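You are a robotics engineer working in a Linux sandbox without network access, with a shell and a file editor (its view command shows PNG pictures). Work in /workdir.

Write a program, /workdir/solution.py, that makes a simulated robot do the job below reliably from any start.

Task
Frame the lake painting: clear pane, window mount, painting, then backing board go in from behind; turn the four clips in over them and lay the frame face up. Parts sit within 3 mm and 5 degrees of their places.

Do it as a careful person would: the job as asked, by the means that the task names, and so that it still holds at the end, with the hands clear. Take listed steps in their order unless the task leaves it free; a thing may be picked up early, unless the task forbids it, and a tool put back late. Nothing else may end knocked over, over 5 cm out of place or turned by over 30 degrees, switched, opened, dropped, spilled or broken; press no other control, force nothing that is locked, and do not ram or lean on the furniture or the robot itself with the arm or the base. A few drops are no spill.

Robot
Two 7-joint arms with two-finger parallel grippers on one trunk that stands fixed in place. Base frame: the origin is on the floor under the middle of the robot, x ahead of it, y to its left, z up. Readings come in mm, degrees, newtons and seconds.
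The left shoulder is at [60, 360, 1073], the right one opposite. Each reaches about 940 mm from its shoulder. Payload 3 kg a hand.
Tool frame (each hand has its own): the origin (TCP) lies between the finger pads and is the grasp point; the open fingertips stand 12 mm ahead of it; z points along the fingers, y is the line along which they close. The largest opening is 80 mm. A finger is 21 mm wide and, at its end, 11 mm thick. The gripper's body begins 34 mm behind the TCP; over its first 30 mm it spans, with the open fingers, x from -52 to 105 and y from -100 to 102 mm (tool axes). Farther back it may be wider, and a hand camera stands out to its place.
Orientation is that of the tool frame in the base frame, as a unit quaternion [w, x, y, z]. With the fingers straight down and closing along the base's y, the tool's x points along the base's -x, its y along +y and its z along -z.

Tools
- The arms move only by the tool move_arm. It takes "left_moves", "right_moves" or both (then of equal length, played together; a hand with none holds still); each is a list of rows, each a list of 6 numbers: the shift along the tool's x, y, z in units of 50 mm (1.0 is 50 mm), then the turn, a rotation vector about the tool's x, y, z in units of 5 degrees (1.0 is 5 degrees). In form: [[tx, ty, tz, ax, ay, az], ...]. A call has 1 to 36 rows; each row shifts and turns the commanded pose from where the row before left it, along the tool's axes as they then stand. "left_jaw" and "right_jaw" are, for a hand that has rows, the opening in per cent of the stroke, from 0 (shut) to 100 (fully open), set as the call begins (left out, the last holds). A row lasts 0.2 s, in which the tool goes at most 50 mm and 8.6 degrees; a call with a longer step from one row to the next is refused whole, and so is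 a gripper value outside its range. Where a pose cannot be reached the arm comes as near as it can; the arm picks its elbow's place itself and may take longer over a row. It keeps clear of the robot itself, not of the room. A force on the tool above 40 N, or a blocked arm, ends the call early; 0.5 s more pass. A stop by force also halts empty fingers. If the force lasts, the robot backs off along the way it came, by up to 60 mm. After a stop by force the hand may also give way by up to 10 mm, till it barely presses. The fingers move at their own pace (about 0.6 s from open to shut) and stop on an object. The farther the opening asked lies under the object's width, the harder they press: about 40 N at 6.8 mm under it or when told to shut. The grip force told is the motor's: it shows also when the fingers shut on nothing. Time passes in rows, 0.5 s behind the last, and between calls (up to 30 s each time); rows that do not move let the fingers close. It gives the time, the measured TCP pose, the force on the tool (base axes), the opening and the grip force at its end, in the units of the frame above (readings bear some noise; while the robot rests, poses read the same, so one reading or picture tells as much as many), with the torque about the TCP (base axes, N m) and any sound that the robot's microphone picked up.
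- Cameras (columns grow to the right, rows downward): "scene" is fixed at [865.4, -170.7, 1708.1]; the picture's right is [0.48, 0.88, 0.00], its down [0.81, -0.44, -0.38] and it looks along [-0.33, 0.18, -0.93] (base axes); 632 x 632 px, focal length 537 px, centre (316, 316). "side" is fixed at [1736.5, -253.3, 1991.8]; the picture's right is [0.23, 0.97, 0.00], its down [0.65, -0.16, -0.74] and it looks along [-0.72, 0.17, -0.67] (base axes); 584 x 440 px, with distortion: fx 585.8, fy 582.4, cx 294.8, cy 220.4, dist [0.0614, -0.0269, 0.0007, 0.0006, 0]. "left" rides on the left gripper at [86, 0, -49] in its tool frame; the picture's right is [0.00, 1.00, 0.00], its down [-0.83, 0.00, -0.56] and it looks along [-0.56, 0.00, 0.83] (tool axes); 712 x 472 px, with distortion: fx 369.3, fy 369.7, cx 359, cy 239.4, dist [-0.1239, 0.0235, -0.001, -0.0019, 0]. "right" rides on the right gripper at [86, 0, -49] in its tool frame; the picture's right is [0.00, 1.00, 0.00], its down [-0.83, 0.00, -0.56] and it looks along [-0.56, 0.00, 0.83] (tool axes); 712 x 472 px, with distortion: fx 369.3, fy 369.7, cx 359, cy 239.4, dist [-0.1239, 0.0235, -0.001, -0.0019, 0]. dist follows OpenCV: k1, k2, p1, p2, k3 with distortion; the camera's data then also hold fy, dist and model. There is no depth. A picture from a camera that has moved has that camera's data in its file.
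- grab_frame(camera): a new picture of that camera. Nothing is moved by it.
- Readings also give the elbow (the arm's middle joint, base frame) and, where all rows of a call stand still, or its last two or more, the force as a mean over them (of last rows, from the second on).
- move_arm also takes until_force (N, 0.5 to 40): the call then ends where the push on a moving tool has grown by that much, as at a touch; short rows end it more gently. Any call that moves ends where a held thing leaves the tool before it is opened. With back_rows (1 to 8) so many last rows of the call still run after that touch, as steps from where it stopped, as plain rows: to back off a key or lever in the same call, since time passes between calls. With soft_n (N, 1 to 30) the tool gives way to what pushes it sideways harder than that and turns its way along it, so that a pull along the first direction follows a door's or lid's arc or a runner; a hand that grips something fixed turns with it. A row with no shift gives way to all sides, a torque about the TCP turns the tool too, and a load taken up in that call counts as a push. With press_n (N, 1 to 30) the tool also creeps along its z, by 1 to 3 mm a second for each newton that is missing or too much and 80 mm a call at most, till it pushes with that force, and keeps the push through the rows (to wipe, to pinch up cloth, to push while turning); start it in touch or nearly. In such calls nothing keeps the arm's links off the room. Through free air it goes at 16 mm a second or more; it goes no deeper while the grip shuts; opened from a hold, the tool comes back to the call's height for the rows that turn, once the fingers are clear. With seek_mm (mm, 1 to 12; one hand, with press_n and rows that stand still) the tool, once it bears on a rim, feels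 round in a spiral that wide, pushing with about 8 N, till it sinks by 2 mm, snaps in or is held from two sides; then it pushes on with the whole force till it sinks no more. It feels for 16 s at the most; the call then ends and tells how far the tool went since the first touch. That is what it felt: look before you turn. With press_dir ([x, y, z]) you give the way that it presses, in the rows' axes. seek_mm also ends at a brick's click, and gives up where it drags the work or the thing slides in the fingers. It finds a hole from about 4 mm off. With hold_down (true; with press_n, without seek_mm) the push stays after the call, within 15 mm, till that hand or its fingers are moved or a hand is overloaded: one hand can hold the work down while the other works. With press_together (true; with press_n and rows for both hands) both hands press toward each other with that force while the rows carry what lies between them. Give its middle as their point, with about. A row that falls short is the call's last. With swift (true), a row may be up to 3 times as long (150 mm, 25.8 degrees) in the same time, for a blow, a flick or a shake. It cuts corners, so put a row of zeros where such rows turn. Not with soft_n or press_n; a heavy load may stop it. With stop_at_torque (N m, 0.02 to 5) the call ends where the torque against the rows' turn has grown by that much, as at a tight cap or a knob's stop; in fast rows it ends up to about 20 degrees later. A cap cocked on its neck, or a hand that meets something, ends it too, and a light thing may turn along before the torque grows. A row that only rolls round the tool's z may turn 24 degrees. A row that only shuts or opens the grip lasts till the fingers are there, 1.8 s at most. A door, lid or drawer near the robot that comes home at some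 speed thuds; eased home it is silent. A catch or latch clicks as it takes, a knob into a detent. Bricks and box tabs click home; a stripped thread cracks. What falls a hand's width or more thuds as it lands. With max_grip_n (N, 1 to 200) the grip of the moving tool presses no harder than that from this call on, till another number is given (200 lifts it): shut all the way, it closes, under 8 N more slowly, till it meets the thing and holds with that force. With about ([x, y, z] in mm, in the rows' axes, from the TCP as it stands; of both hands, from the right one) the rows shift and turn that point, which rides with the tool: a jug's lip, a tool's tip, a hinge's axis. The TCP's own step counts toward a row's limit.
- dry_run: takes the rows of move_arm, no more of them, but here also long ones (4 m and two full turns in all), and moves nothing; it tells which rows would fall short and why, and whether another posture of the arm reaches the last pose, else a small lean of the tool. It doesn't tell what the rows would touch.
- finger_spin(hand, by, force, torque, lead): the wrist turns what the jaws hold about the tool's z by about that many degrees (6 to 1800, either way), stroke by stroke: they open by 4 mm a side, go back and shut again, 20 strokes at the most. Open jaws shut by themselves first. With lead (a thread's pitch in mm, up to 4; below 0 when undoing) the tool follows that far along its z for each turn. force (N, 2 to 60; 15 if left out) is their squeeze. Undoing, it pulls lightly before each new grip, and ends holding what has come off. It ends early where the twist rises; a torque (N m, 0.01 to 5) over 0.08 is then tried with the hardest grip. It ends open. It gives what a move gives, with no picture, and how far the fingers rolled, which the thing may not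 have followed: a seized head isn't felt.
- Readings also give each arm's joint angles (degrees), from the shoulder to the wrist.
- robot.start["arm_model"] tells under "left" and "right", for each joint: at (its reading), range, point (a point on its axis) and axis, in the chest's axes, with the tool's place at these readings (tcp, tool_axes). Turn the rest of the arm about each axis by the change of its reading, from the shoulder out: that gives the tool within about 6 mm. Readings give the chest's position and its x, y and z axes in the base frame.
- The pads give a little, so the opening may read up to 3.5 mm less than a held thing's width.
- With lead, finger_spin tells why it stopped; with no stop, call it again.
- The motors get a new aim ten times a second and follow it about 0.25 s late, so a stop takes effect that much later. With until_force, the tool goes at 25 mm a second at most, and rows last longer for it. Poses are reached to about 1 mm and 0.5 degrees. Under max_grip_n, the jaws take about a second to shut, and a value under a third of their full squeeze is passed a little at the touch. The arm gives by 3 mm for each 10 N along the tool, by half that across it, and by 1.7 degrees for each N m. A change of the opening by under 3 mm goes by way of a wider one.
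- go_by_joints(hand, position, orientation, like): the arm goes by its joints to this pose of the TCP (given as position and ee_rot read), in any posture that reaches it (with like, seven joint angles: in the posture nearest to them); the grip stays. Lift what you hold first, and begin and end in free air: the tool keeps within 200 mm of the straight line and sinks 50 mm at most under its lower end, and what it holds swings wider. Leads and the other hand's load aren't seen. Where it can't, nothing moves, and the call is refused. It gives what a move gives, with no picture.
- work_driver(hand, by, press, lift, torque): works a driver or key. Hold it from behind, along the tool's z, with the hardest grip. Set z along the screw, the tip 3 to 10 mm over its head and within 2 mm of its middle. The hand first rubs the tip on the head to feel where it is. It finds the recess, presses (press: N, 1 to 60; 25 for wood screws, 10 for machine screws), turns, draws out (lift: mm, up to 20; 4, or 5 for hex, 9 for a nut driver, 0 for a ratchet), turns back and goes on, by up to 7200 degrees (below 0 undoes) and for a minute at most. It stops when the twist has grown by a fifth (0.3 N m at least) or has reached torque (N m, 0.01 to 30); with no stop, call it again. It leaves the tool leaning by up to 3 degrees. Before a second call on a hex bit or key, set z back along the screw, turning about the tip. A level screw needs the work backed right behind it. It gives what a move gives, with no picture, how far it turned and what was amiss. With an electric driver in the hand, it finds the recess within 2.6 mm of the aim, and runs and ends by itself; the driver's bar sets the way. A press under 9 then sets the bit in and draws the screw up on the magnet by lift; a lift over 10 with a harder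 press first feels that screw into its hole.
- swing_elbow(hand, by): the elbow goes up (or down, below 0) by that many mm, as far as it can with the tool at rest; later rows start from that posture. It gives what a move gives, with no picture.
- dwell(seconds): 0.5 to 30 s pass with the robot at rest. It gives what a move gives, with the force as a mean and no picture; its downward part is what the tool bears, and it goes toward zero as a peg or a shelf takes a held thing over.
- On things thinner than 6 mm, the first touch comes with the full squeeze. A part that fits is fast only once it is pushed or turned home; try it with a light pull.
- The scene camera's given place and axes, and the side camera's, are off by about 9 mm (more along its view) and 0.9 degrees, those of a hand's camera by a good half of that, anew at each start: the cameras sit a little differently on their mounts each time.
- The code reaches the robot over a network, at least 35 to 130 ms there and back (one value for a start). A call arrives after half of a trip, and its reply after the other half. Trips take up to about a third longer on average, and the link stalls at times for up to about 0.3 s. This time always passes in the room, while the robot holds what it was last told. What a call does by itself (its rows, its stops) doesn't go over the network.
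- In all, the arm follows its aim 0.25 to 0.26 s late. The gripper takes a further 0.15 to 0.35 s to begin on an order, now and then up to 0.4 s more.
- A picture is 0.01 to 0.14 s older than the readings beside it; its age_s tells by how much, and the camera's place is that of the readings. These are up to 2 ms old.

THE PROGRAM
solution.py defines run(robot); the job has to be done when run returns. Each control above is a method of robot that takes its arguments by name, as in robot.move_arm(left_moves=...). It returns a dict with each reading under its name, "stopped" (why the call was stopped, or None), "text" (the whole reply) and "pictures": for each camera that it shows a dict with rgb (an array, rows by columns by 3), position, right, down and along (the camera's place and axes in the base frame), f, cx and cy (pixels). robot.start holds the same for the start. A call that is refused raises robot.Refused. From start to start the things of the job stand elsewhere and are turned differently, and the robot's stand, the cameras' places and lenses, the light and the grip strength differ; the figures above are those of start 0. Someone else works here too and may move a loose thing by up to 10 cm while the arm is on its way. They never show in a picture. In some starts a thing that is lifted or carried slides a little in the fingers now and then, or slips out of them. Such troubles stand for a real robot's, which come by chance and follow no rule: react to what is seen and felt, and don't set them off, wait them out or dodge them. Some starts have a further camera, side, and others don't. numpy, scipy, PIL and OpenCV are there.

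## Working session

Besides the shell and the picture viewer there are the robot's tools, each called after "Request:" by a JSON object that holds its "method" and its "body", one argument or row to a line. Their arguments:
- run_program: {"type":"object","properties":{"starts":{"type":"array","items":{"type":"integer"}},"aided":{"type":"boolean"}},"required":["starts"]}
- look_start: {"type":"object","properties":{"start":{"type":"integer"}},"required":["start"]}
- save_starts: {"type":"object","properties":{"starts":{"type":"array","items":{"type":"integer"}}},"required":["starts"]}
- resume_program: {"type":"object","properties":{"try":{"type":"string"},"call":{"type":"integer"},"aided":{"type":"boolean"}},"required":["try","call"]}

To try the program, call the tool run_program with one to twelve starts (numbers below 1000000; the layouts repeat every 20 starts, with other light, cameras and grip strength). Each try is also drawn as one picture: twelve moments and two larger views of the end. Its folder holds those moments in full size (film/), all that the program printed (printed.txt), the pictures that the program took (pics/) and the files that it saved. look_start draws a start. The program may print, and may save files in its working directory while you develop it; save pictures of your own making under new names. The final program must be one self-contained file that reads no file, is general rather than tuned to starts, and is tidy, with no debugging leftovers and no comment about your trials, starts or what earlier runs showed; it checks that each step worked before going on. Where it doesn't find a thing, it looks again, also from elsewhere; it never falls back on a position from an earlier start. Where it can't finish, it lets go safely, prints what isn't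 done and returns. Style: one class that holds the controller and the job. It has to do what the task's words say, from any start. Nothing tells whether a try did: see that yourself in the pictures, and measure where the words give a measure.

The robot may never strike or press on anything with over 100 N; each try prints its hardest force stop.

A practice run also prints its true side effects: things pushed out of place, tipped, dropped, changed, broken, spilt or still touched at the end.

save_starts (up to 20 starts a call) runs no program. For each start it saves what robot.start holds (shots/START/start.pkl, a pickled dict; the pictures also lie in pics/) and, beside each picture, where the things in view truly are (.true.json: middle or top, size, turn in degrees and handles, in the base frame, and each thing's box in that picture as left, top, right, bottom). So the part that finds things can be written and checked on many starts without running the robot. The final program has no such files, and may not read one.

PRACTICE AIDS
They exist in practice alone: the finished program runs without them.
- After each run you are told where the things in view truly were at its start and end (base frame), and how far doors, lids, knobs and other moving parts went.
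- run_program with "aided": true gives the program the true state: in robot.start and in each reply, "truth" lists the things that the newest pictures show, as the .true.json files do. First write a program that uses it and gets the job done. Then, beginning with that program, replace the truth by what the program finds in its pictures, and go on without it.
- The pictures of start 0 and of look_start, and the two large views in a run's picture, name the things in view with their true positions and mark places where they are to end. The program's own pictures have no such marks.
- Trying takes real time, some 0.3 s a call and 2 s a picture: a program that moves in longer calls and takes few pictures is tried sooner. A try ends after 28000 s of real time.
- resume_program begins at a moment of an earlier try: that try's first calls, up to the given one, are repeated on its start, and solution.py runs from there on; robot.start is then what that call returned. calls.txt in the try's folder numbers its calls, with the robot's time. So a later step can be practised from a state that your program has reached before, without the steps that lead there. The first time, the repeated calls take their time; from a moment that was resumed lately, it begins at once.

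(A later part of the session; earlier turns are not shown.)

```bash
cd /workdir && cat src/a_head.py src/b_arm.py
```

```text
"""Frames the lake painting: four sheets go into the frame, the clips are turned, the frame is turned over.

Poses are 4x4 matrices in the base frame (mm). The frame's and a block's own axes have their origin on the
table, x along the long side, y away from the robot and z up. A sheet's have their origin in its middle, x
along its long side, y towards its top edge and z out of its face.
"""
import itertools

import cv2
import numpy as np
from scipy.ndimage import gaussian_filter1d
from scipy.optimize import least_squares
from scipy.spatial.transform import Rotation

HANDS = ("left", "right")
OTHER = {"left": "right", "right": "left"}
UP = np.array([0.0, 0.0, 1.0])
ROLLS = range(0, 360, 30)

# The things: half lengths and heights in mm.
TABLE_GUESS = 760.0
FRAME, FRAME_HEIGHT = np.array([110.9, 85.4]), 18.0
REBATE, REBATE_FLOOR = np.array([90.0, 64.5]), 8.4
PIVOTS, FIN_HEIGHT = np.array([100.5, 75.0]), 10.0
BLOCK, BLOCK_HEIGHT = np.array([65.0, 44.0]), 22.0
SLOT, SLOT_FLOOR, SLOT_LEAN = 22.0, 6.0, 3.7
SHEET = np.array([89.0, 63.5])
SHEET_POINTS = np.array([(x, y, 0) for x in np.linspace(-1, 1, 19) for y in np.linspace(-1, 1, 11)]) * [*SHEET, 0]
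SHEETS = {"clear pane": 2.0, "window mount": 2.0, "painting": 2.0, "backing board": 3.0}
CLIPS = {"near": (0, -1), "right": (1, 0), "far": (0, 1), "left": (-1, 0)}

# A sheet is carried with its foot just above the clips, to this place over the frame (y, z), and goes in at a slope.
HOVER, SLOPE = np.array([30.0, FRAME_HEIGHT + FIN_HEIGHT + 5]), 55.0
# It is held this far from its top edge, the deeper the better; the mount has only its border to be held by.
BITES, BORDER_BITE = (25.0, 17.0, 10.0, 5.0), 17.0
# Where along that edge it can be held, and how far the hand then tilts in the sheet's plane (degrees).
PINCHES = [(34, 0), (34, -13), (34, 13), (34, -26), (34, 26), (55, -26), (55, -39)]
# Little more than this force (N) pushes the frame or a block along.
LIGHT_TOUCH = 0.5
# To be taken up, the frame stands out this far over the table's edge. It is held this far from its own edge,
# and turned round this far above the table.
OVERHANG, DEEP, SKIM = 28.0, 8.5, 9.0

# The hand: fingertips, camera and the balls (x, y, z, radius) that wrap it, in the tool's axes.
TIP, TIP_THICKNESS = 12.0, 11.0
CAMERA = np.array([[0, -0.8271, -0.562, 86], [1, 0, 0, 0], [0, -0.562, 0.8271, -49], [0, 0, 0, 1]])
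HAND_BALLS = np.array(
    [(x, y, z, 20) for x in (-14, 14) for y in range(-84, 85, 28) for z in (-53, -84)]
    + [(-34, 0, -53, 20), (-60, 0, -92, 32), (50, 0, -80, 22), (87, 0, -56, 27)]
    + [(0, 0, z, 62) for z in (-135, -200, -255)], float)

# Where forearms and hands keep out, as boxes (middle, half lengths) from the chest: the robot's own plate and
# arm feet, and the unseen room behind and beside it.
FENCE = [((0, 0, -358), (160, 480, 25)), ((45, 360, -130), (95, 85, 210)), ((45, -360, -130), (95, 85, 210)),
         ((-1000, 0, 0), (1000, 2000, 2000)), ((0, 1780, 0), (2000, 1000, 2000)), ((0, -1780, 0), (2000, 1000, 2000))]
# Farther than this behind the frame's middle, other things of this height may stand.
STRIP, CLUTTER = 340.0, 250.0


def shift(x=0.0, y=0.0, z=0.0):
    pose = np.eye(4)
    pose[:3, 3] = x, y, z
    return pose


def turn(axis, degrees):
    pose = np.eye(4)
    pose[:3, :3] = Rotation.from_euler(axis, degrees, degrees=True).as_matrix()
    return pose


def inverse(pose):
    return np.linalg.inv(pose)


def place(pose, points):
    return np.asarray(points, float) @ pose[:3, :3].T + pose[:3, 3]


def yaw(pose):
    return np.degrees(np.arctan2(pose[1, 0], pose[0, 0]))


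def apart(a, b):
    """Distance and angle between two poses."""
    angle = Rotation.from_matrix(a[:3, :3].T @ b[:3, :3]).magnitude()
    return np.linalg.norm(a[:3, 3] - b[:3, 3]), np.degrees(angle)


def filled(ways, step, angle):
    """Equally long ways, with poses put in between so that no leg is longer than a step or an angle."""
    ways = np.array(ways)
    poses = [ways[:, 0]]
    for a, b in zip(ways.swapaxes(0, 1), ways.swapaxes(0, 1)[1:]):
        rotation = Rotation.from_matrix(a[:, :3, :3].swapaxes(1, 2) @ b[:, :3, :3]).as_rotvec(degrees=True)
        distance = b[:, :3, 3] - a[:, :3, 3]
        count = int(max(np.linalg.norm(distance, axis=1).max() / step, np.linalg.norm(rotation, axis=1).max() / angle))
        for share in np.linspace(0, 1, count + 2)[1:]:
            poses.append(a.copy())
            poses[-1][:, :3, :3] = a[:, :3, :3] @ Rotation.from_rotvec(rotation * share, degrees=True).as_matrix()
            poses[-1][:, :3, 3] += distance * share
    return np.stack(poses, 1)


def box(half_x, half_y, height):
    """The corners of a box that stands on the origin."""
    return np.array(list(itertools.product((-half_x, half_x), (-half_y, half_y), (0, height))))


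def fingers_down(spin=0.0):
    """The tool pointing down and closing along y, then spun about the vertical."""
    return turn("z", spin) @ turn("y", 180)


class Framer:
    """The controller and the job. A step that does not work out raises RuntimeError."""

    def __init__(self, robot):
        self.robot = robot
        self.readings = dict(robot.start)
        self.random = np.random.default_rng(0)
        self.arms = {hand: self.arm_model(hand) for hand in HANDS}
        self.mounts = {}
        self.table = TABLE_GUESS
        self.edge = None
        self.frame = None
        self.blocks = {}
        self.slots = {}
        self.beyond = None
        self.dropped = False
        self.seated = []
        self.clips_turned = False
        self.face_up = False

    # ---- Readings and moves ----

    def call(self, control, **arguments):
        reply = getattr(self.robot, control)(**arguments)
        self.readings.update(reply)
        self.dropped |= "left the tool" in (reply["stopped"] or "")
        return reply

    def tool(self, hand):
        w, x, y, z = self.readings[hand + "_ee_rot"]
        pose = shift(*self.readings[hand + "_position"])
        pose[:3, :3] = Rotation.from_quat([x, y, z, w]).as_matrix()
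        return pose

    def joints(self, hand):
        return np.array(self.readings[hand + "_joint angles"], float)

    def gap(self, hand):
        return self.readings[hand + "_finger_gap"]

    def rows(self, hand, way, step, angle):
        poses = filled([[self.tool(hand), *way]], step, angle)[0]
        steps = inverse(poses[:-1]) @ poses[1:]
        turns = Rotation.from_matrix(steps[:, :3, :3]).as_rotvec(degrees=True)
        return np.hstack([steps[:, :3, 3] / 50, turns / 5]).tolist()

    def move(self, hand, *way, step=35.0, angle=7.0, jaw=None, **options):
        """Goes through the poses in straight lines. Tells whether it went on to the end without a stop."""
        rows = self.rows(hand, way, step, angle)
        if jaw is not None:
            options[hand + "_jaw"] = jaw / 0.8
        for first in range(0, len(rows), 36):
            if self.call("move_arm", **{hand + "_moves": rows[first:first + 36]}, **options)["stopped"]:
                return False
        return True

    def go(self, hand, *way, **options):
        """A move that has to arrive."""
        unstopped = self.move(hand, *way, **options)
        for _ in range(2):
            distance, angle = apart(self.tool(hand), way[-1])
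            if distance < 5 and angle < 2:
                return
            pressed = np.linalg.norm(self.readings[hand + "_contact_force"]) > 8
            if not unstopped or pressed or distance > 25 or angle > 10:
                break
            unstopped = self.move(hand, way[-1], step=10)
        raise RuntimeError(f"the {hand} hand did not get where it was sent ({self.readings['stopped']})")

    def holds(self, hand, least=0.3, most=FRAME_HEIGHT + 12):
        return least < self.gap(hand) < most and not self.dropped

    def carry(self, hand, *way, **options):
        """A move with a thing in the hand. Tells whether the thing is still there at the end."""
        try:
            self.go(hand, *way, **options)
        except RuntimeError:
            if self.holds(hand):
                raise
        return self.holds(hand)

    def home_in(self, hand, goal, point=(0, 0, 0), within=(0.4, 0.4, 0.4), **options):
        """Corrects the pose till a point that rides with the tool is in place, measured along the frame's axes."""
        for attempt in range(7):
            now = self.tool(hand)
            miss = place(goal, point) - place(now, point)
            askew = apart(now, goal)[1] > 0.55
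            if not askew and (abs(miss @ self.frame[:3, :3]) < np.array(within) + 0.05 * attempt).all():
                return
            if not self.move(hand, goal if askew else shift(*miss) @ now, step=5, **options):
                return

    def grip(self, hand, gap, **options):
        self.call("move_arm", **{hand + "_moves": [[0] * 6], hand + "_jaw": gap / 0.8}, **options)
        self.dropped = False

    def open(self, hand, gap=80):
        for _ in range(2):
            if abs(self.gap(hand) - gap) > 3:
                self.grip(hand, gap, max_grip_n=200)

    def feel(self, hand, goal, force=3.0, step=2.0):
        """Creeps towards a pose. Tells whether something stood in the way."""
        return not self.move(hand, goal, step=step, until_force=force)

    def lift(self, hand, height):
        self.move(hand, shift(z=height) @ self.tool(hand))

    def in_reach(self, hand, way):
        reply = self.robot.dry_run(**{hand + "_moves": self.rows(hand, way, 400, 90)})
        self.note("dry run", reply["text"][:300]) if "every row is in reach" not in reply["text"] else None  # DEV
        return "every row is in reach" in reply["text"]

    # ---- The arms' model, and ways through free air ----

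    def arm_model(self, hand):
        model = self.robot.start["arm_model"][hand]
        chest = shift(*self.robot.start["chest position"])
        chest[:3, :3] = np.transpose(self.robot.start["chest axes"])
        points = place(chest, model["point"])
        axes = np.array(model["axis"]) @ chest[:3, :3].T
        axes /= np.linalg.norm(axes, axis=1, keepdims=True)
        twists = np.zeros((7, 4, 4))
        twists[:, :3, :3] = np.cross(np.eye(3), axes[:, None])
        twists[:, :3, 3] = np.cross(points, axes)
        tool = shift(*model["tcp"])
        tool[:3, :3] = np.transpose(model["tool_axes"])
        low, high = np.transpose(model["range"])
        return dict(at=np.array(model["at"]), low=low, high=high, points=points, axes=axes, twists=twists,
                    tool=chest @ tool)

    def links(self, hand, postures):
        """Tool poses, joint points and joint axes for many postures at once."""
        arm = self.arms[hand]
        angles = np.radians(postures - arm["at"])[:, :, None, None]
        chain = np.tile(np.eye(4), (len(postures), 1, 1))
        points, axes = [], []
        for joint, twist in enumerate(arm["twists"]):
            points.append(chain[:, :3, :3] @ arm["points"][joint] + chain[:, :3, 3])
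            axes.append(chain[:, :3, :3] @ arm["axes"][joint])
            angle = angles[:, joint]
            chain = chain @ (np.eye(4) + np.sin(angle) * twist + (1 - np.cos(angle)) * (twist @ twist))
        return chain @ arm["tool"], np.stack(points, 1), np.stack(axes, 1)

    def solve(self, hand, goals, postures, rounds=45):
        """Postures for many goals, and how far each stays from the joints' limits (below 0: out of reach)."""
        arm = self.arms[hand]
        middle, half = (arm["high"] + arm["low"]) / 2, (arm["high"] - arm["low"]) / 2
        goals = np.asarray(goals)
        postures = np.broadcast_to(postures, (len(goals), 7))
        for left in range(rounds, -1, -1):
            tools, points, axes = self.links(hand, postures)
            twist = Rotation.from_matrix(goals[:, :3, :3] @ tools[:, :3, :3].swapaxes(1, 2)).as_rotvec()
            miss = np.hstack([goals[:, :3, 3] - tools[:, :3, 3], 300 * twist])
            if left == 0:
                break
            jacobian = np.dstack([np.cross(axes, tools[:, None, :3, 3] - points), 300 * axes]).swapaxes(1, 2)
            off_middle = (postures - middle) / half
            drift = (left > 5) * (-0.2 * off_middle ** 7 - 0.03 * off_middle * [0, 0, 1, 0, 0, 0, 0])
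            rest = miss[..., None] - jacobian @ drift[..., None]
            pull = np.linalg.solve(jacobian @ jacobian.swapaxes(1, 2) + 150 * np.eye(6), rest)
            change = drift + (jacobian.swapaxes(1, 2) @ pull)[..., 0]
            change *= np.minimum(1, 0.3 / (abs(change).max(1, keepdims=True) + 1e-9))
            postures = np.clip(postures + np.degrees(change), arm["low"], arm["high"])
        spare = np.minimum(postures - arm["low"], arm["high"] - postures)
        spare[:, 3] = np.minimum(spare[:, 3], 2 * (postures[:, 3] - 27))
        miss = np.linalg.norm(miss, axis=1)
        return postures, np.where(miss < 1.5, spare.min(1), -miss)

    def seeds(self, hand):
        """Postures to begin a search from: the present one, and the elbow up with the wrist in several ways."""
        wrists = [(0, 60, -130), (0, 60, 40), (110, 60, -110), (110, 60, 60), (-110, 60, -130), (-110, 60, 20)]
        return np.array([self.joints(hand)] + [(10, 30, 0, 100, *wrist) for wrist in wrists], float)

    def balls(self, hand, postures):
        """Middles and radii of balls that wrap the arm and the hand; the fingers' come last."""
        tools, points, _ = self.links(hand, postures)
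        shoulder, elbow, wrist = points[:, 0], points[:, 3], points[:, 4]
        arm = [shoulder + (elbow - shoulder) * k for k in (0.3, 0.65, 1)]
        arm += [elbow + (wrist - elbow) * k for k in (0.25, 0.5, 0.75, 1)]
        fingers = [(0, side * (self.gap(hand) / 2 + 7), -3, 16) for side in (-1, 1)]
        own = np.vstack([HAND_BALLS, fingers])
        middles = own[:, :3] @ tools[:, :3, :3].swapaxes(1, 2) + tools[:, None, :3, 3]
        return np.concatenate([np.stack(arm, 1), middles], 1), np.r_[85, 85, 85, 75, 80, 80, 80, own[:, 3]]

    def standing(self, name, lean=SLOT_LEAN):
        """A sheet's pose in its slot."""
        hand, side = self.slots[name]
        return self.blocks[hand] @ shift(0, side * SLOT, SLOT_FLOOR) @ turn("x", 90 - lean) @ shift(y=SHEET[1])

    def obstacles(self, but=None):
        """Boxes (pose, half lengths) for the table and for what stands on it."""
        table = shift(z=self.table) if self.edge is None else self.edge @ shift(y=2000)
        boxes = [(table @ shift(z=-25), (2000, 2000, 25))]
        if self.frame is not None and but != "frame":
            boxes.append((self.frame, (*FRAME, FRAME_HEIGHT)))
            boxes += [(self.frame @ shift(*PIVOTS * side), (8, 8, FRAME_HEIGHT + FIN_HEIGHT)) for side in CLIPS.values()]
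        if self.beyond is not None:
            boxes.append((self.beyond @ shift(y=2000), (2000, 2000, CLUTTER)))
        else:
            boxes.append((table, (2000, 2000, SLOT_FLOOR + 2 * SHEET[1])))
        boxes += [(block, (*BLOCK, BLOCK_HEIGHT)) for block in self.blocks.values()]
        return boxes + [(self.standing(name, 0), (SHEET[0] + 10, SHEET[1], 16)) for name in self.slots if name != but]

    def room(self, middles, radii, boxes):
        """The least distance of the balls from the boxes; below 0 it is how deep they reach into them."""
        outside = (abs(place(inverse(pose), middles)) - half for pose, half in boxes)
        distances = [np.linalg.norm(np.maximum(by, 0), axis=-1) + np.minimum(by.max(-1), 0) for by in outside]
        return (np.min(distances, 0) - radii).min(-1)

    def clearance(self, hand, postures, working=False, but=None):
        """How far the arm keeps from the things, the fence and the other arm. Working fingers may touch things."""
        middles, radii = self.balls(hand, postures)
        if working:
            middles, radii = middles[:, :-2], radii[:-2]
        others, their_radii = self.balls(OTHER[hand], self.joints(OTHER[hand])[None])
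        squares = (middles ** 2).sum(-1)[..., None] + (others[0] ** 2).sum(-1) - 2 * middles @ others[0].T
        from_arm = (np.sqrt(np.maximum(squares, 0)) - radii[:, None] - their_radii).min((1, 2))
        fence = [(shift(*self.robot.start["chest position"]) @ shift(*middle), half) for middle, half in FENCE]
        from_fence = self.room(middles[:, 5:], radii[5:], fence)
        return np.min([self.room(middles, radii, self.obstacles(but)), from_arm - 25, from_fence - 15], 0)

    def routes(self, hand, goal):
        """Ways to a posture, straight or by one posture between, that gain room as they leave their ends."""
        start, arm = self.joints(hand), self.arms[hand]
        ends = self.links(hand, np.array([start, goal]))[0][:, :3, 3]
        spare = self.clearance(hand, np.array([start, goal])) - 4
        share = 1 - np.cos(np.linspace(0, np.pi / 2, 24))[:, None]
        for count, spread in ((1, 0), (40, 10), (50, 20), (80, 32)):
            vias = (start + goal) / 2 + self.random.normal(0, spread, (count, 1, 7))
            vias = np.clip(vias, arm["low"] + 8, arm["high"] - 8)
            ways = np.concatenate([start + (vias - start) * share, goal + (vias - goal) * share[::-1]], 1).reshape(-1, 7)
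            tools = self.links(hand, ways)[0][:, :3, 3]
            needed = np.minimum(45, (spare + 0.2 * np.linalg.norm(tools[:, None] - ends, axis=2)).min(1))
            free = (self.clearance(hand, ways) >= needed).reshape(count, -1).all(1)
            lengths = np.linalg.norm(np.diff(tools.reshape(count, -1, 3), axis=1), axis=2).sum(1)
            for index in [i for i in np.argsort(lengths) if free[i]][:2]:
                self.note("via", hand, spread, lengths[index]) if spread else None  # DEV
                yield [vias[index, 0], goal] if spread else [goal]
        self.note("no route", hand, start, goal, spare)  # DEV

    def travel(self, hand, pose, posture):
        """Takes the empty hand to a pose by its joints. Tells whether it got there."""
        for route in itertools.islice(self.routes(hand, posture), 3):
            stages = [self.joints(hand)]
            for corner in route:
                count = int(abs(corner - stages[-1]).max() // 60) + 1
                stages += list(np.linspace(stages[-1], corner, count + 1)[1:])
            poses = list(self.links(hand, np.array(stages[1:]))[0][:-1]) + [pose]
            try:
                for stage, through in zip(stages[1:], poses):
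                    x, y, z, w = Rotation.from_matrix(through[:3, :3]).as_quat().tolist()
                    if self.call("go_by_joints", hand=hand, position=through[:3, 3].tolist(),
                                 orientation=[w, x, y, z], like=stage.tolist())["stopped"]:
                        raise RuntimeError(f"the {hand} arm met something on its way")
            except self.robot.Refused:
                if abs(self.joints(hand) - stages[0]).max() > 1:
                    return False
                continue
            return apart(self.tool(hand), pose)[0] < 8
        return False

    def choose(self, hand, ways, costs=0, but=None):
        """Those of several equally long ways that the arm can follow, as (cost, index, first posture)."""
        seeds, ways = self.seeds(hand), filled(ways, 30, 20)
        index = np.repeat(np.arange(len(ways)), len(seeds))
        first, spare = self.solve(hand, ways[index, 0], np.tile(seeds, (len(ways), 1)))
        clear = self.clearance(hand, first)
        distinct = np.zeros(len(index), bool)
        distinct[np.unique(np.column_stack([index, np.round(first / 25)]), axis=0, return_index=True)[1]] = True
        postures = first
        for step in range(1, ways.shape[1] + 1):
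            good = (spare > 3) & (clear > 3) & distinct
            index, first, postures, spare, clear, distinct = (
                column[good] for column in (index, first, postures, spare, clear, distinct))
            if step == ways.shape[1] or not good.any():
                break
            onward, margin = self.solve(hand, ways[index, step], postures, 8)
            distinct = abs(onward - postures).max(1) < 70
            postures, spare = onward, np.minimum(spare, margin)
            clear = np.minimum(clear, self.clearance(hand, postures, True, but))
        cost = (np.linalg.norm((first - self.joints(hand)) * [1, 1, 1, 1, 0.7, 0.7, 0.4], axis=1) / 10
                + np.maximum(0, 30 - spare) + np.maximum(0, 30 - clear) / 2 + abs(first[:, 2]) / 6
                + np.broadcast_to(costs, len(ways))[index])
        return [(cost[i], index[i], first[i]) for i in np.argsort(cost)]

    def try_reach(self, ways, costs=0, hands=HANDS, but=None):
        """Takes an empty hand to the start of the most convenient way. Tells which hand and which way, or None."""
        if len(hands) > 1:
            for hand in hands:
                self.retire(hand)
        choices = [(*choice, hand) for hand in hands for choice in self.choose(hand, ways, costs, but)[:8]]
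        self.note("reach", len(ways), [(c[3], int(c[1]), round(c[0])) for c in sorted(choices, key=lambda c: c[0])[:5]])  # DEV
        for _, index, posture, hand in sorted(choices, key=lambda choice: choice[0]):
            way = ways[index]
            if self.travel(hand, way[0], posture) and (len(way) == 1 or self.in_reach(hand, way[1:])):
                return hand, index
        return None

    def reach(self, ways, costs=0, hands=HANDS, but=None):
        choice = self.try_reach(ways, costs, hands, but)
        if choice is None:
            raise RuntimeError("no arm has a free way to where it is needed")
        return choice

    def retire(self, hand):
        """Takes the empty hand up and to its own side, out of the other's way."""
        x, y, _ = self.arms[hand]["points"][0]
        spot = shift(x, y, self.table + 370) @ turn("z", 22 * np.sign(y)) @ shift(430)
        if apart(self.tool(hand), spot)[0] > 30:
            self.reach([[spot @ fingers_down(spin)] for spin in range(0, 360, 45)], hands=[hand])
```

```bash
cd /workdir && cat src/c_see.py src/d_find.py
```

```text
    # ---- Pictures ----

    def snap(self, camera):
        """A picture, with its camera's pose and a mask of what the robot itself does not hide."""
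        self.call("dwell", seconds=0.5)
        return self.view(camera, self.robot.grab_frame(camera=camera)["pictures"][camera])

    def view(self, camera, picture):
        pose = shift(*picture["position"])
        pose[:3, :3] = Rotation.from_matrix(np.transpose([picture[k] for k in ("right", "down", "along")])).as_matrix()
        view = dict(picture, camera=camera, told=pose, rgb=np.asarray(picture["rgb"], np.float32))
        view["free"] = free = np.zeros(view["rgb"].shape[:2], np.uint8)
        free[3:-3, 3:-3] = 1
        for hand in HANDS:
            if hand == camera:
                for side in (-1, 1):
                    for corners in ([(x, y, z) for x in (-13, 13) for y in (-4, 15) for z in (-10, 14)],
                                    [(x, y, z) for x in (-13, 13) for y, z in ((2, -36), (32, -36), (17, 2), (2, 2))]):
                        corners = np.array(corners) * [1, side, 1] + [0, side * self.gap(hand) / 2, 0]
                        pixels, _ = self.project(view, place(self.tool(hand), corners))
                        cv2.fillConvexPoly(free, cv2.convexHull(pixels.astype(np.int32)), 0)
                continue
            middles, radii = self.balls(hand, self.joints(hand)[None])
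            pixels, seen = self.project(view, middles[0])
            sizes = view["f"] * radii / np.linalg.norm(middles[0] - pose[:3, 3], axis=1)
            for pixel, size in zip(pixels[seen], sizes[seen]):
                cv2.circle(free, (int(pixel[0]), int(pixel[1])), int(size) + 3, 0, -1)
        return view

    def camera(self, view):
        return view["told"] @ self.mounts.get(view["camera"], np.eye(4))

    def project(self, view, points):
        local = place(inverse(self.camera(view)), points)
        depth = np.maximum(local[..., 2], 1)
        x, y = np.clip(local[..., 0] / depth, -3, 3), np.clip(local[..., 1] / depth, -3, 3)
        k1, k2, p1, p2, k3 = view.get("dist", np.zeros(5))
        r2 = x * x + y * y
        radial = 1 + r2 * (k1 + r2 * (k2 + r2 * k3))
        column = view["f"] * (x * radial + 2 * p1 * x * y + p2 * (r2 + 2 * x * x)) + view["cx"]
        row = view.get("fy", view["f"]) * (y * radial + p1 * (r2 + 2 * y * y) + 2 * p2 * x * y) + view["cy"]
        return np.stack([column, row], -1), (local[..., 2] > 1) & (r2 < 3)

    def sample(self, view, points):
        """Colours at a two-dimensional array of points, and which of them are in sight."""
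        pixels, seen = self.project(view, points)
        pixels = pixels.astype(np.float32)
        colours = cv2.remap(view["rgb"], pixels, None, cv2.INTER_LINEAR)
        return colours, seen & (cv2.remap(view["free"], pixels, None, cv2.INTER_NEAREST) > 0)

    def flatten(self, view, pose, half, pitch):
        """The picture as it lies on a pose's x-y plane; columns follow x and rows follow y."""
        x, y = np.meshgrid(*(np.arange(-int(h / pitch), int(h / pitch) + 1) * pitch for h in half))
        return self.sample(view, place(pose, np.dstack([x, y, np.zeros_like(x)])))

    def grey(self, colours):
        """The table's colour, taken from the less red ones of some colours."""
        ratio = (colours[:, 0] + 2) / (colours[:, 2] + 2)
        return np.median(colours[ratio <= np.percentile(ratio, 45)], 0) + 2

    def woodiness(self, colours, seen):
        """How much redder than the table's grey each colour is, in units of the table's brightness."""
        grey = self.grey(colours[seen])
        return (colours[..., 0] - grey[0] / grey[2] * colours[..., 2]) / (grey[1] + 3)

    def search(self, view, pose, half, reach, angles, pitch, wood=None):
        """The pose, in the given one's plane, of the rectangle that shows best, and its score from 0 to 1.

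        With wood (low, high) its inside has to be woodier than its outside; without, any kind of edge counts.
        """
        span = np.hypot(*half) + reach + 6 * pitch
        colours, seen = self.flatten(view, pose, (span, span), pitch)
        if seen.mean() < 0.05:
            return pose, 0.0
        if wood:
            image = np.clip((self.woodiness(colours, seen) - wood[0]) / (wood[1] - wood[0]), 0, 1).astype(np.float32)
        else:
            image = np.log(colours + 15)
        centre, steps, width = len(seen) // 2, int(reach / pitch), 2 if wood else 1
        seen = cv2.erode(seen.astype(np.uint8), np.ones((2 * width + 1,) * 2))
        window = np.arange(-steps, steps + 1) + centre
        outside = np.hypot(*np.meshgrid(window - centre, window - centre)) > steps
        best = (0.0, pose)
        for angle in angles:
            warp = cv2.getRotationMatrix2D((centre, centre), float(angle), 1)
            turned = cv2.warpAffine(image, warp, seen.shape)
            visible = cv2.warpAffine(seen, warp, seen.shape, flags=cv2.INTER_NEAREST)
            score = np.zeros(outside.shape)
            for axis in (0, 1):
                across, mask = (turned, visible) if axis else (turned.swapaxes(0, 1), visible.T)
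                slope = np.roll(across, -width, 0) - np.roll(across, width, 0)
                slope = cv2.blur(slope * (mask if wood else mask[..., None]), (int(16 / pitch) | 1, 2 * width - 1))
                if not wood:
                    slope = cv2.blur(np.sqrt(cv2.transform(slope * slope, np.ones((1, 3)))), (1, 3))
                    slope = slope / (slope + 0.12)
                for side in (-1, 1):
                    proof = np.clip(-side * slope, 0, 0.7) / 0.7 if wood else slope
                    proof = cv2.blur(proof[window + side * round(half[axis] / pitch)], (int(2 * half[1 - axis] / pitch) | 1, 1))
                    proof = np.sqrt(np.maximum(proof[:, window], 0))
                    score += (proof if axis else proof.T) / 4
            score[outside] = 0
            row, column = np.unravel_index(score.argmax(), score.shape)
            if score[row, column] > best[0]:
                best = (score[row, column], pose @ turn("z", angle) @ shift((column - steps) * pitch, (row - steps) * pitch))
        return best[1], best[0]

    def trace(self, view, pose, half, span, depth=None, glass=False):
        """Points on a rectangle's edges in its own plane: rows of axis, side, place along, offset outwards, weight.

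        With a depth it is the top of a wooden thing that high, whose flanks may show. Else it is a sheet, whose
        edges show as steps in colour or, if it is glass, as bright lines.
        """
        eye = place(inverse(pose), self.camera(view)[:3, 3])
        offsets = np.arange(-span - 4, span + 4.1, 0.2)
        sides = []
        for axis, side in itertools.product((0, 1), (-1, 1)):
            flank = depth * max(0, side * eye[axis] - half[axis]) / (eye[2] + depth) if depth else 0
            pieces = int(half[1 - axis] / 7)
            along = np.linspace(3 - half[1 - axis], half[1 - axis] - 3, pieces * 10)
            points = np.zeros((len(along), len(offsets), 3))
            points[..., axis] = side * (half[axis] + flank + offsets)
            points[..., 1 - axis] = along[:, None]
            colours, seen = self.sample(view, place(pose, points))
            sides += [(axis, side, along[k:k + 10].mean(), flank, colours[k:k + 10].mean(0))
                      for k in range(0, len(along), 10) if seen[k:k + 10].all()]
        if len(sides) < 6:
            return np.zeros((0, 5))
        axis, side, along, flank, profiles = map(np.array, zip(*sides))
        pixel = np.linalg.norm(eye) / view["f"] / 0.2
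        if depth:
            wood = self.woodiness(profiles, np.ones(profiles.shape[:2], bool))
            wood[flank > 2] *= (np.median(profiles[..., 0]) + 10) / (profiles[flank > 2][..., 0] + 10)
            strength = -gaussian_filter1d(wood, 0.9 * pixel, axis=1, order=1) * pixel / 0.022
        elif glass:
            width = 0.8 * pixel + 2
            strength = -gaussian_filter1d(np.log(profiles[..., 1] + 15), width, axis=1, order=2) * width ** 2 / 0.012
        else:
            slope = gaussian_filter1d(np.log(profiles + 15), 0.5 * pixel, axis=1, order=1) * pixel
            strength = gaussian_filter1d(np.linalg.norm(slope, axis=2), 1.2 * pixel, axis=1) / 0.02
        peaks = np.where(abs(offsets) <= span, strength, 0).argmax(1)
        height = strength[np.arange(len(peaks)), peaks]
        clear = (height > 1) & (abs(offsets[peaks]) < span - 0.3)
        return np.column_stack([axis, side, along, offsets[peaks], np.where(flank > 0.7, 0.4, 1) * clear])

    def fit(self, view, pose, half, spans, depth=None, glass=False):
        """Refines a rectangle's pose. Gives the pose, the edge points that agree with it, and their share.

        A held sheet may sag a little. The height is in doubt to a camera that is not calibrated, and once the
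        frame may lie on its clips.
        """
        sure = view["camera"] in self.mounts and not self.clips_turned
        firmness = np.array([0.01, 0.01, 0.01, 1.0 if sure else 0.003, 1e9 if depth else 0.4])
        total = np.zeros(5)
        for span in spans:
            measured, eye = pose, place(inverse(pose), self.camera(view)[:3, 3])
            axis, side, along, offset, weight = self.trace(view, pose, half, span, depth, glass).T
            if weight.sum() < 5:
                return pose, np.zeros((0, 6)), 0.0
            across = side * (np.where(axis, half[1], half[0]) + offset)
            x, y = np.where(axis, along, across), np.where(axis, across, along)
            parallax = (across - np.where(axis, eye[1], eye[0])) / eye[2]
            terms = side[:, None] * np.column_stack(
                [1 - axis, axis, np.where(axis, x, -y) / 100, parallax, parallax * (y - half[1]) / 100])
            rest, scale = offset, 1.5 * span
            for _ in range(14):
                trust = weight / (1 + (rest / scale) ** 2) ** 2
                normal = terms.T @ (terms * trust[:, None]) + np.diag(firmness)
                change = np.linalg.solve(normal, terms.T @ (offset * trust) - firmness * total)
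                rest, scale = offset - terms @ change, max(0.8, 0.75 * scale)
            total += change
            twist, sag = np.degrees(change[[2, 4]] / 100)
            pose = pose @ shift(*change[[0, 1, 3]]) @ turn("z", twist) @ shift(y=half[1]) @ turn("x", sag) @ shift(y=-half[1])
        agree = (weight > 0) & (abs(rest) < 1.2)
        found = np.column_stack([place(measured, np.column_stack([x, y, 0 * x])), axis, side, weight])[agree]
        both_ways = min(np.count_nonzero(found[:, 3] == k) for k in (0, 1)) >= 2
        return pose, found, agree.mean() * both_ways

    # ---- Finding the things ----

    def viewpoints(self, spot, eyes, pan=0):
        """Tool poses, and their costs, that show a spot from places in its axes; the first place is preferred."""
        ways, costs = [], []
        for (rank, eye), roll in itertools.product(enumerate(eyes), ROLLS):
            camera = shift(*eye)
            camera[:3, :3] = Rotation.align_vectors([eye], [UP])[0].as_matrix()
            ways.append([spot @ camera @ turn("z", roll) @ turn("x", 176) @ turn("y", pan) @ inverse(CAMERA)])
            costs.append(8.0 * rank)
        return ways, np.array(costs)

    def aim(self, hand, spot, eyes, shunned=(), pan=0):
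        """A picture of a spot, with the camera rolled otherwise than in the shunned ways if that can be."""
        self.retire(OTHER[hand])
        ways, costs = self.viewpoints(spot, eyes, pan)
        rolls = np.resize(ROLLS, len(ways))
        costs += sum(60 * np.maximum(0, np.cos(np.radians(rolls - roll))) ** 2 for roll in shunned)
        index = self.reach(ways, costs, [hand])[1]
        self.open(hand)
        return dict(self.snap(hand), roll=rolls[index])

    def overhead(self, hand, spot, height):
        """Places above a spot, and from there on more and more towards the hand's shoulder."""
        towards = place(inverse(spot), self.arms[hand]["points"][0]) * [1, 1, 0]
        towards /= np.linalg.norm(towards)
        return [towards * distance + UP * height for distance in (0, 50, 110, 190)]

    def hide(self, view, corners):
        pixels, _ = self.project(view, corners)
        cv2.fillConvexPoly(view["free"], cv2.convexHull(pixels.astype(np.int32)), 0)

    def grounded(self, pose):
        return shift(*pose[:2, 3], self.table) @ turn("z", yaw(pose))

    def sight_frame(self, view, guess, reach=130):
        """The frame's pose near a guess and points on its edges, or None."""
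        top, _ = self.search(view, guess @ shift(z=FRAME_HEIGHT), FRAME, reach, range(-90, 90, 3), 3, (0.1, 0.4))
        aside = place(inverse(top), self.camera(view)[:3, 3])
        starts = top, top @ shift(*-aside[:2] / aside[2] * FRAME_HEIGHT / 2), guess @ shift(z=FRAME_HEIGHT)
        top, edges, share = max((self.fit(view, start, FRAME, (7, 4, 2.5), FRAME_HEIGHT) for start in starts),
                                key=lambda fit: fit[2] * len(fit[1]))
        self.note("frame", view["camera"], top[:3, 3], round(yaw(top), 2), len(edges), round(share, 2), show=(view, top, FRAME, edges))  # DEV
        return (self.grounded(top), edges) if share > 0.6 else None

    def sight_block(self, view, guess, reach=130):
        """A block's pose near a guess, and whether its edges bear that out; None if nothing like it shows."""
        view = dict(view, free=view["free"].copy())
        self.hide(view, place(self.frame, box(*(FRAME + 4), FRAME_HEIGHT)))
        roughs = [self.search(view, guess @ shift(z=BLOCK_HEIGHT), BLOCK, reach, range(-90, 90, 3), 3, (low, low + 0.4))
                  for low in (0.55, 0.3, 0.1)]
        fits = [self.fit(view, top @ shift(y=y), BLOCK, (7, 4, 2.5), BLOCK_HEIGHT)
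                for top, _ in roughs for y in (0, -SLOT, SLOT)]
        fitted, edges, share = max(fits, key=lambda fit: fit[2] * len(fit[1]))
        top, score = roughs[0]
        self.note("block", view["camera"], fitted[:3, 3], round(yaw(fitted), 2), round(score, 2), len(edges), round(share, 2), show=(view, fitted, BLOCK, edges))  # DEV
        if share < 0.6 and score < 0.2:
            return None
        block = self.grounded(top if share < 0.6 else fitted)
        return block @ turn("z", 180 * (block[:3, 1] @ self.frame[:3, 1] < 0)), share > 0.78

    def survey(self):
        """Finds the frame roughly: through the fixed camera, or else from high up through the hands'."""
        ahead = shift(600, 0, self.table) @ turn("z", -90)
        for hand in ("scene", *HANDS):
            for idle in HANDS:
                self.retire(idle)
            view = self.snap(hand) if hand == "scene" else self.aim(hand, ahead, self.overhead(hand, ahead, 560))
            found = self.sight_frame(view, ahead, 450)
            if found:
                self.frame = found[0]
                return
        raise RuntimeError("the frame is nowhere to be seen")

    def find_frame(self, hand, eyes=None, shunned=(), pan=0):
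        """Measures the frame's pose from close by. Gives the picture, with the points on the frame's edges."""
        for attempt in range(4):
            spot = self.frame @ shift(z=FRAME_HEIGHT)
            view = self.aim(hand, spot, eyes or self.overhead(hand, spot, 250 + 40 * attempt), shunned, pan)
            found = self.sight_frame(view, self.frame)
            if found:
                moved = apart(found[0], self.frame)[0]
                self.frame, view["edges"] = found
                if moved < 45:
                    return view
            else:
                self.survey()
        raise RuntimeError("the frame cannot be made out from close by")

    def adjust(self, hand, views, height_known):
        """Fits the camera's mount and the frame's pose to several pictures. Tells how well they agree, in mm."""
        edges = np.vstack([view["edges"] for view in views])
        axis, side, weight = edges[:, 3].astype(int), edges[:, 4], edges[:, 5]
        told = np.concatenate([[view["told"]] * len(view["edges"]) for view in views])
        rays = np.vstack([place(inverse(self.camera(view)), view["edges"][:, :3]) for view in views])

        def unpack(values):
            return shift(*values[:3]) @ turn("xyz", values[3:6]), self.frame @ shift(*values[6:9]) @ turn("z", values[9])

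        def misses(values):
            mount, frame = unpack(values)
            cameras = inverse(frame) @ told @ mount
            eyes, ways = cameras[:, :3, 3], (cameras[:, :3, :3] @ rays[..., None])[..., 0]
            points = eyes + ways * ((FRAME_HEIGHT - eyes[:, 2]) / ways[:, 2])[:, None]
            outwards = side * points[np.arange(len(points)), axis] - FRAME[axis] - values[10]
            beliefs = np.r_[values[:3] / 20, values[3:6] / 2, values[8] * (20 if height_known else 0.01), values[10] * 3]
            return np.r_[outwards * weight, beliefs]

        result = least_squares(misses, np.zeros(11), loss="soft_l1", f_scale=0.4)
        self.mounts[hand], self.frame = unpack(result.x)
        self.table = self.frame[2, 3]
        self.note("adjust", hand, result.x, self.frame[:3, 3], yaw(self.frame), np.percentile(abs(result.fun[:len(edges)]), [50, 85]))  # DEV
        return np.percentile(abs(result.fun[:len(edges)]), 85)

    def calibrate(self, hand):
        """Learns how the hand's camera really sits, from pictures of the frame taken all round."""
        stations = (((0, 0, 400), 0), ((-110, 0, 290), 24), ((110, 0, 290), -24), ((0, -90, 300), 26), ((0, 0, 280), -24))
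        for _ in range(3):
            views = []
            for eye, pan in stations:
                eyes = [np.add(eye, offset) for offset in self.overhead(hand, self.frame, 0)]
                views.append(self.find_frame(hand, eyes, [view["roll"] for view in views], pan))
            if self.adjust(hand, views, False) < 1.5 and self.refit(hand, views, False) < 0.7:
                return views, self.frame
            del self.mounts[hand]
        raise RuntimeError(f"the {hand} camera's pictures do not agree")

    def refit(self, hand, views, height_known):
        for view in views:
            view["edges"] = self.fit(view, self.frame @ shift(z=FRAME_HEIGHT), FRAME, (2.5,), FRAME_HEIGHT)[1]
        return self.adjust(hand, views, height_known)

    def find_block(self, hand):
        """Measures the pose of the block on the hand's side of the frame."""
        beside = self.frame @ shift(-250 if hand == "left" else 250)
        guess, height = self.blocks.get(hand, beside), 340 if hand in self.blocks else 460
        for attempt in range(6):
            spot = guess @ shift(0, 15, BLOCK_HEIGHT)
            found = self.sight_block(self.aim(hand, spot, self.overhead(hand, spot, height)), guess, height / 2.5)
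            if found is None:
                guess, height = beside @ shift(*self.random.uniform(-100, 100, 2)), 520
            elif found[1] and height < 400 and apart(found[0], guess)[0] < 40:
                self.blocks[hand] = found[0]
                return
            else:
                guess, height = found[0] @ shift(y=self.random.uniform(-6, 6) * attempt), 340
        raise RuntimeError(f"no block is to be seen to the {hand} of the frame")

    def likeness(self, view, hand, side):
        """How much the top of what stands in a slot looks like each of the sheets. The pane shows as nothing."""
        block = self.blocks[hand]
        around, seen = self.flatten(view, block @ shift(y=-30), (130, 60), 3)
        grey = self.grey(around[seen])
        top = block @ shift(0, side * SLOT, SLOT_FLOOR) @ turn("x", 90 - SLOT_LEAN) @ shift(y=2 * SHEET[1])
        rim, field = (colours[seen] / grey for colours, seen in
                      (self.flatten(view, top @ shift(y=-depth), (60, half), 2) for depth, half in ((10, 4), (24, 8))))
        if min(len(rim), len(field)) < 50:
            return np.zeros(4)
        sky = np.mean(field[:, 2] > 1.15 * field[:, 0])
        red, green, blue = np.median(rim, 0)
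        plain = np.mean(abs(np.log(rim / (red, green, blue) + 1e-3)).max(1) < 0.15)
        brown, card = plain * (red > 1.8 * blue), plain * (1.05 < red / blue < 1.8) * min(1, green / 1.3)
        self.note("likeness", hand, side, np.median(rim, 0), np.median(field, 0), card, sky, brown)  # DEV
        return np.array([0.3, card * (1 - sky), min(1, 2 * sky), brown]) * (1.1 if side > 0 else 1)

    def find_sheets(self):
        """Finds the two blocks, and which sheet stands in which slot."""
        slots = list(itertools.product(HANDS[::-1], (-1, 1)))
        eyes = [(0, -190, 210), (-90, -170, 220), (90, -170, 220), (0, -130, 260)]
        for attempt in range(3):
            scores = []
            for hand in HANDS[::-1]:
                self.find_block(hand)
                view = self.aim(hand, self.blocks[hand] @ shift(z=90), eyes[attempt:])
                self.note("front", hand, show=(view, self.blocks[hand] @ shift(z=22), BLOCK, np.zeros((0, 3))))  # DEV
                scores += [self.likeness(view, hand, side) for side in (-1, 1)]
            scores = np.array(scores)
            order = max(itertools.permutations(range(4)), key=lambda order: scores[order, range(4)].sum())
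            if scores[order, range(4)].min() > 0.25:
                self.slots = {name: slots[index] for name, index in zip(SHEETS, order)}
                self.beyond = self.frame @ shift(y=STRIP)
                self.note("slots", self.slots)  # DEV
                return
        raise RuntimeError("the four sheets cannot be told apart")

    def fingertips(self, spots, hand):
        """Brings shut fingers over the first of some spots of the frame. Gives the hand, and its poses at the spots."""
        leans = [(0, 0), (-20, 0), (20, 0), (0, 15), (0, -15), (-32, 0)]
        stances = [fingers_down(spin) @ turn("yx", lean) for spin in range(0, 360, 30) for lean in leans]
        costs = [350 * (1 - stance[2, 2] ** 2) for stance in stances]
        ways = []
        for stance in stances:
            tip = place(stance, box(10.5, TIP_THICKNESS, TIP))[:, 2].min()
            way = [shift(*spot - UP * tip) @ stance for spot in place(self.frame, spots)]
            ways.append([shift(z=60) @ way[0], *way, shift(z=60) @ way[-1]])
        hand, index = self.try_reach(ways, costs, [hand]) or self.reach(ways, costs)
        self.go(hand, shift(z=22) @ ways[index][1], jaw=0)
        return hand, ways[index][1:-1]

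    def probe(self, spot, hand):
        """Feels how far the surface lies above a spot of the frame."""
        hand, (touching,) = self.fingertips([spot], hand)
        felt = self.feel(hand, shift(z=-5) @ touching, 3.5, 2.5)
        height = self.tool(hand)[2, 3] - touching[2, 3] if felt else -np.inf
        self.note("probe", hand, height, self.readings[hand + "_contact_force"])  # DEV
        self.go(hand, shift(z=60) @ touching)
        return height

    def take_bearings(self):
        """Finds the frame, the sheets, the table's height and how the cameras sit."""
        self.survey()
        calibrations = {hand: self.calibrate(hand) for hand in HANDS}
        self.find_sheets()
        for _ in range(3):
            rise = self.probe((-35, -PIVOTS[1], FRAME_HEIGHT), "left")
            if abs(rise) < 3:
                break
            self.find_frame("left")
        else:
            raise RuntimeError("the frame is not felt where it is seen")
        table, latest = self.table + rise, self.frame
        for hand, (views, frame) in calibrations.items():
            self.frame = shift(z=table - frame[2, 3]) @ frame
            self.refit(hand, views, True)
        self.table, self.frame = table, shift(z=table - latest[2, 3]) @ latest
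        self.blocks = {hand: shift(z=table - block[2, 3]) @ block for hand, block in self.blocks.items()}
```

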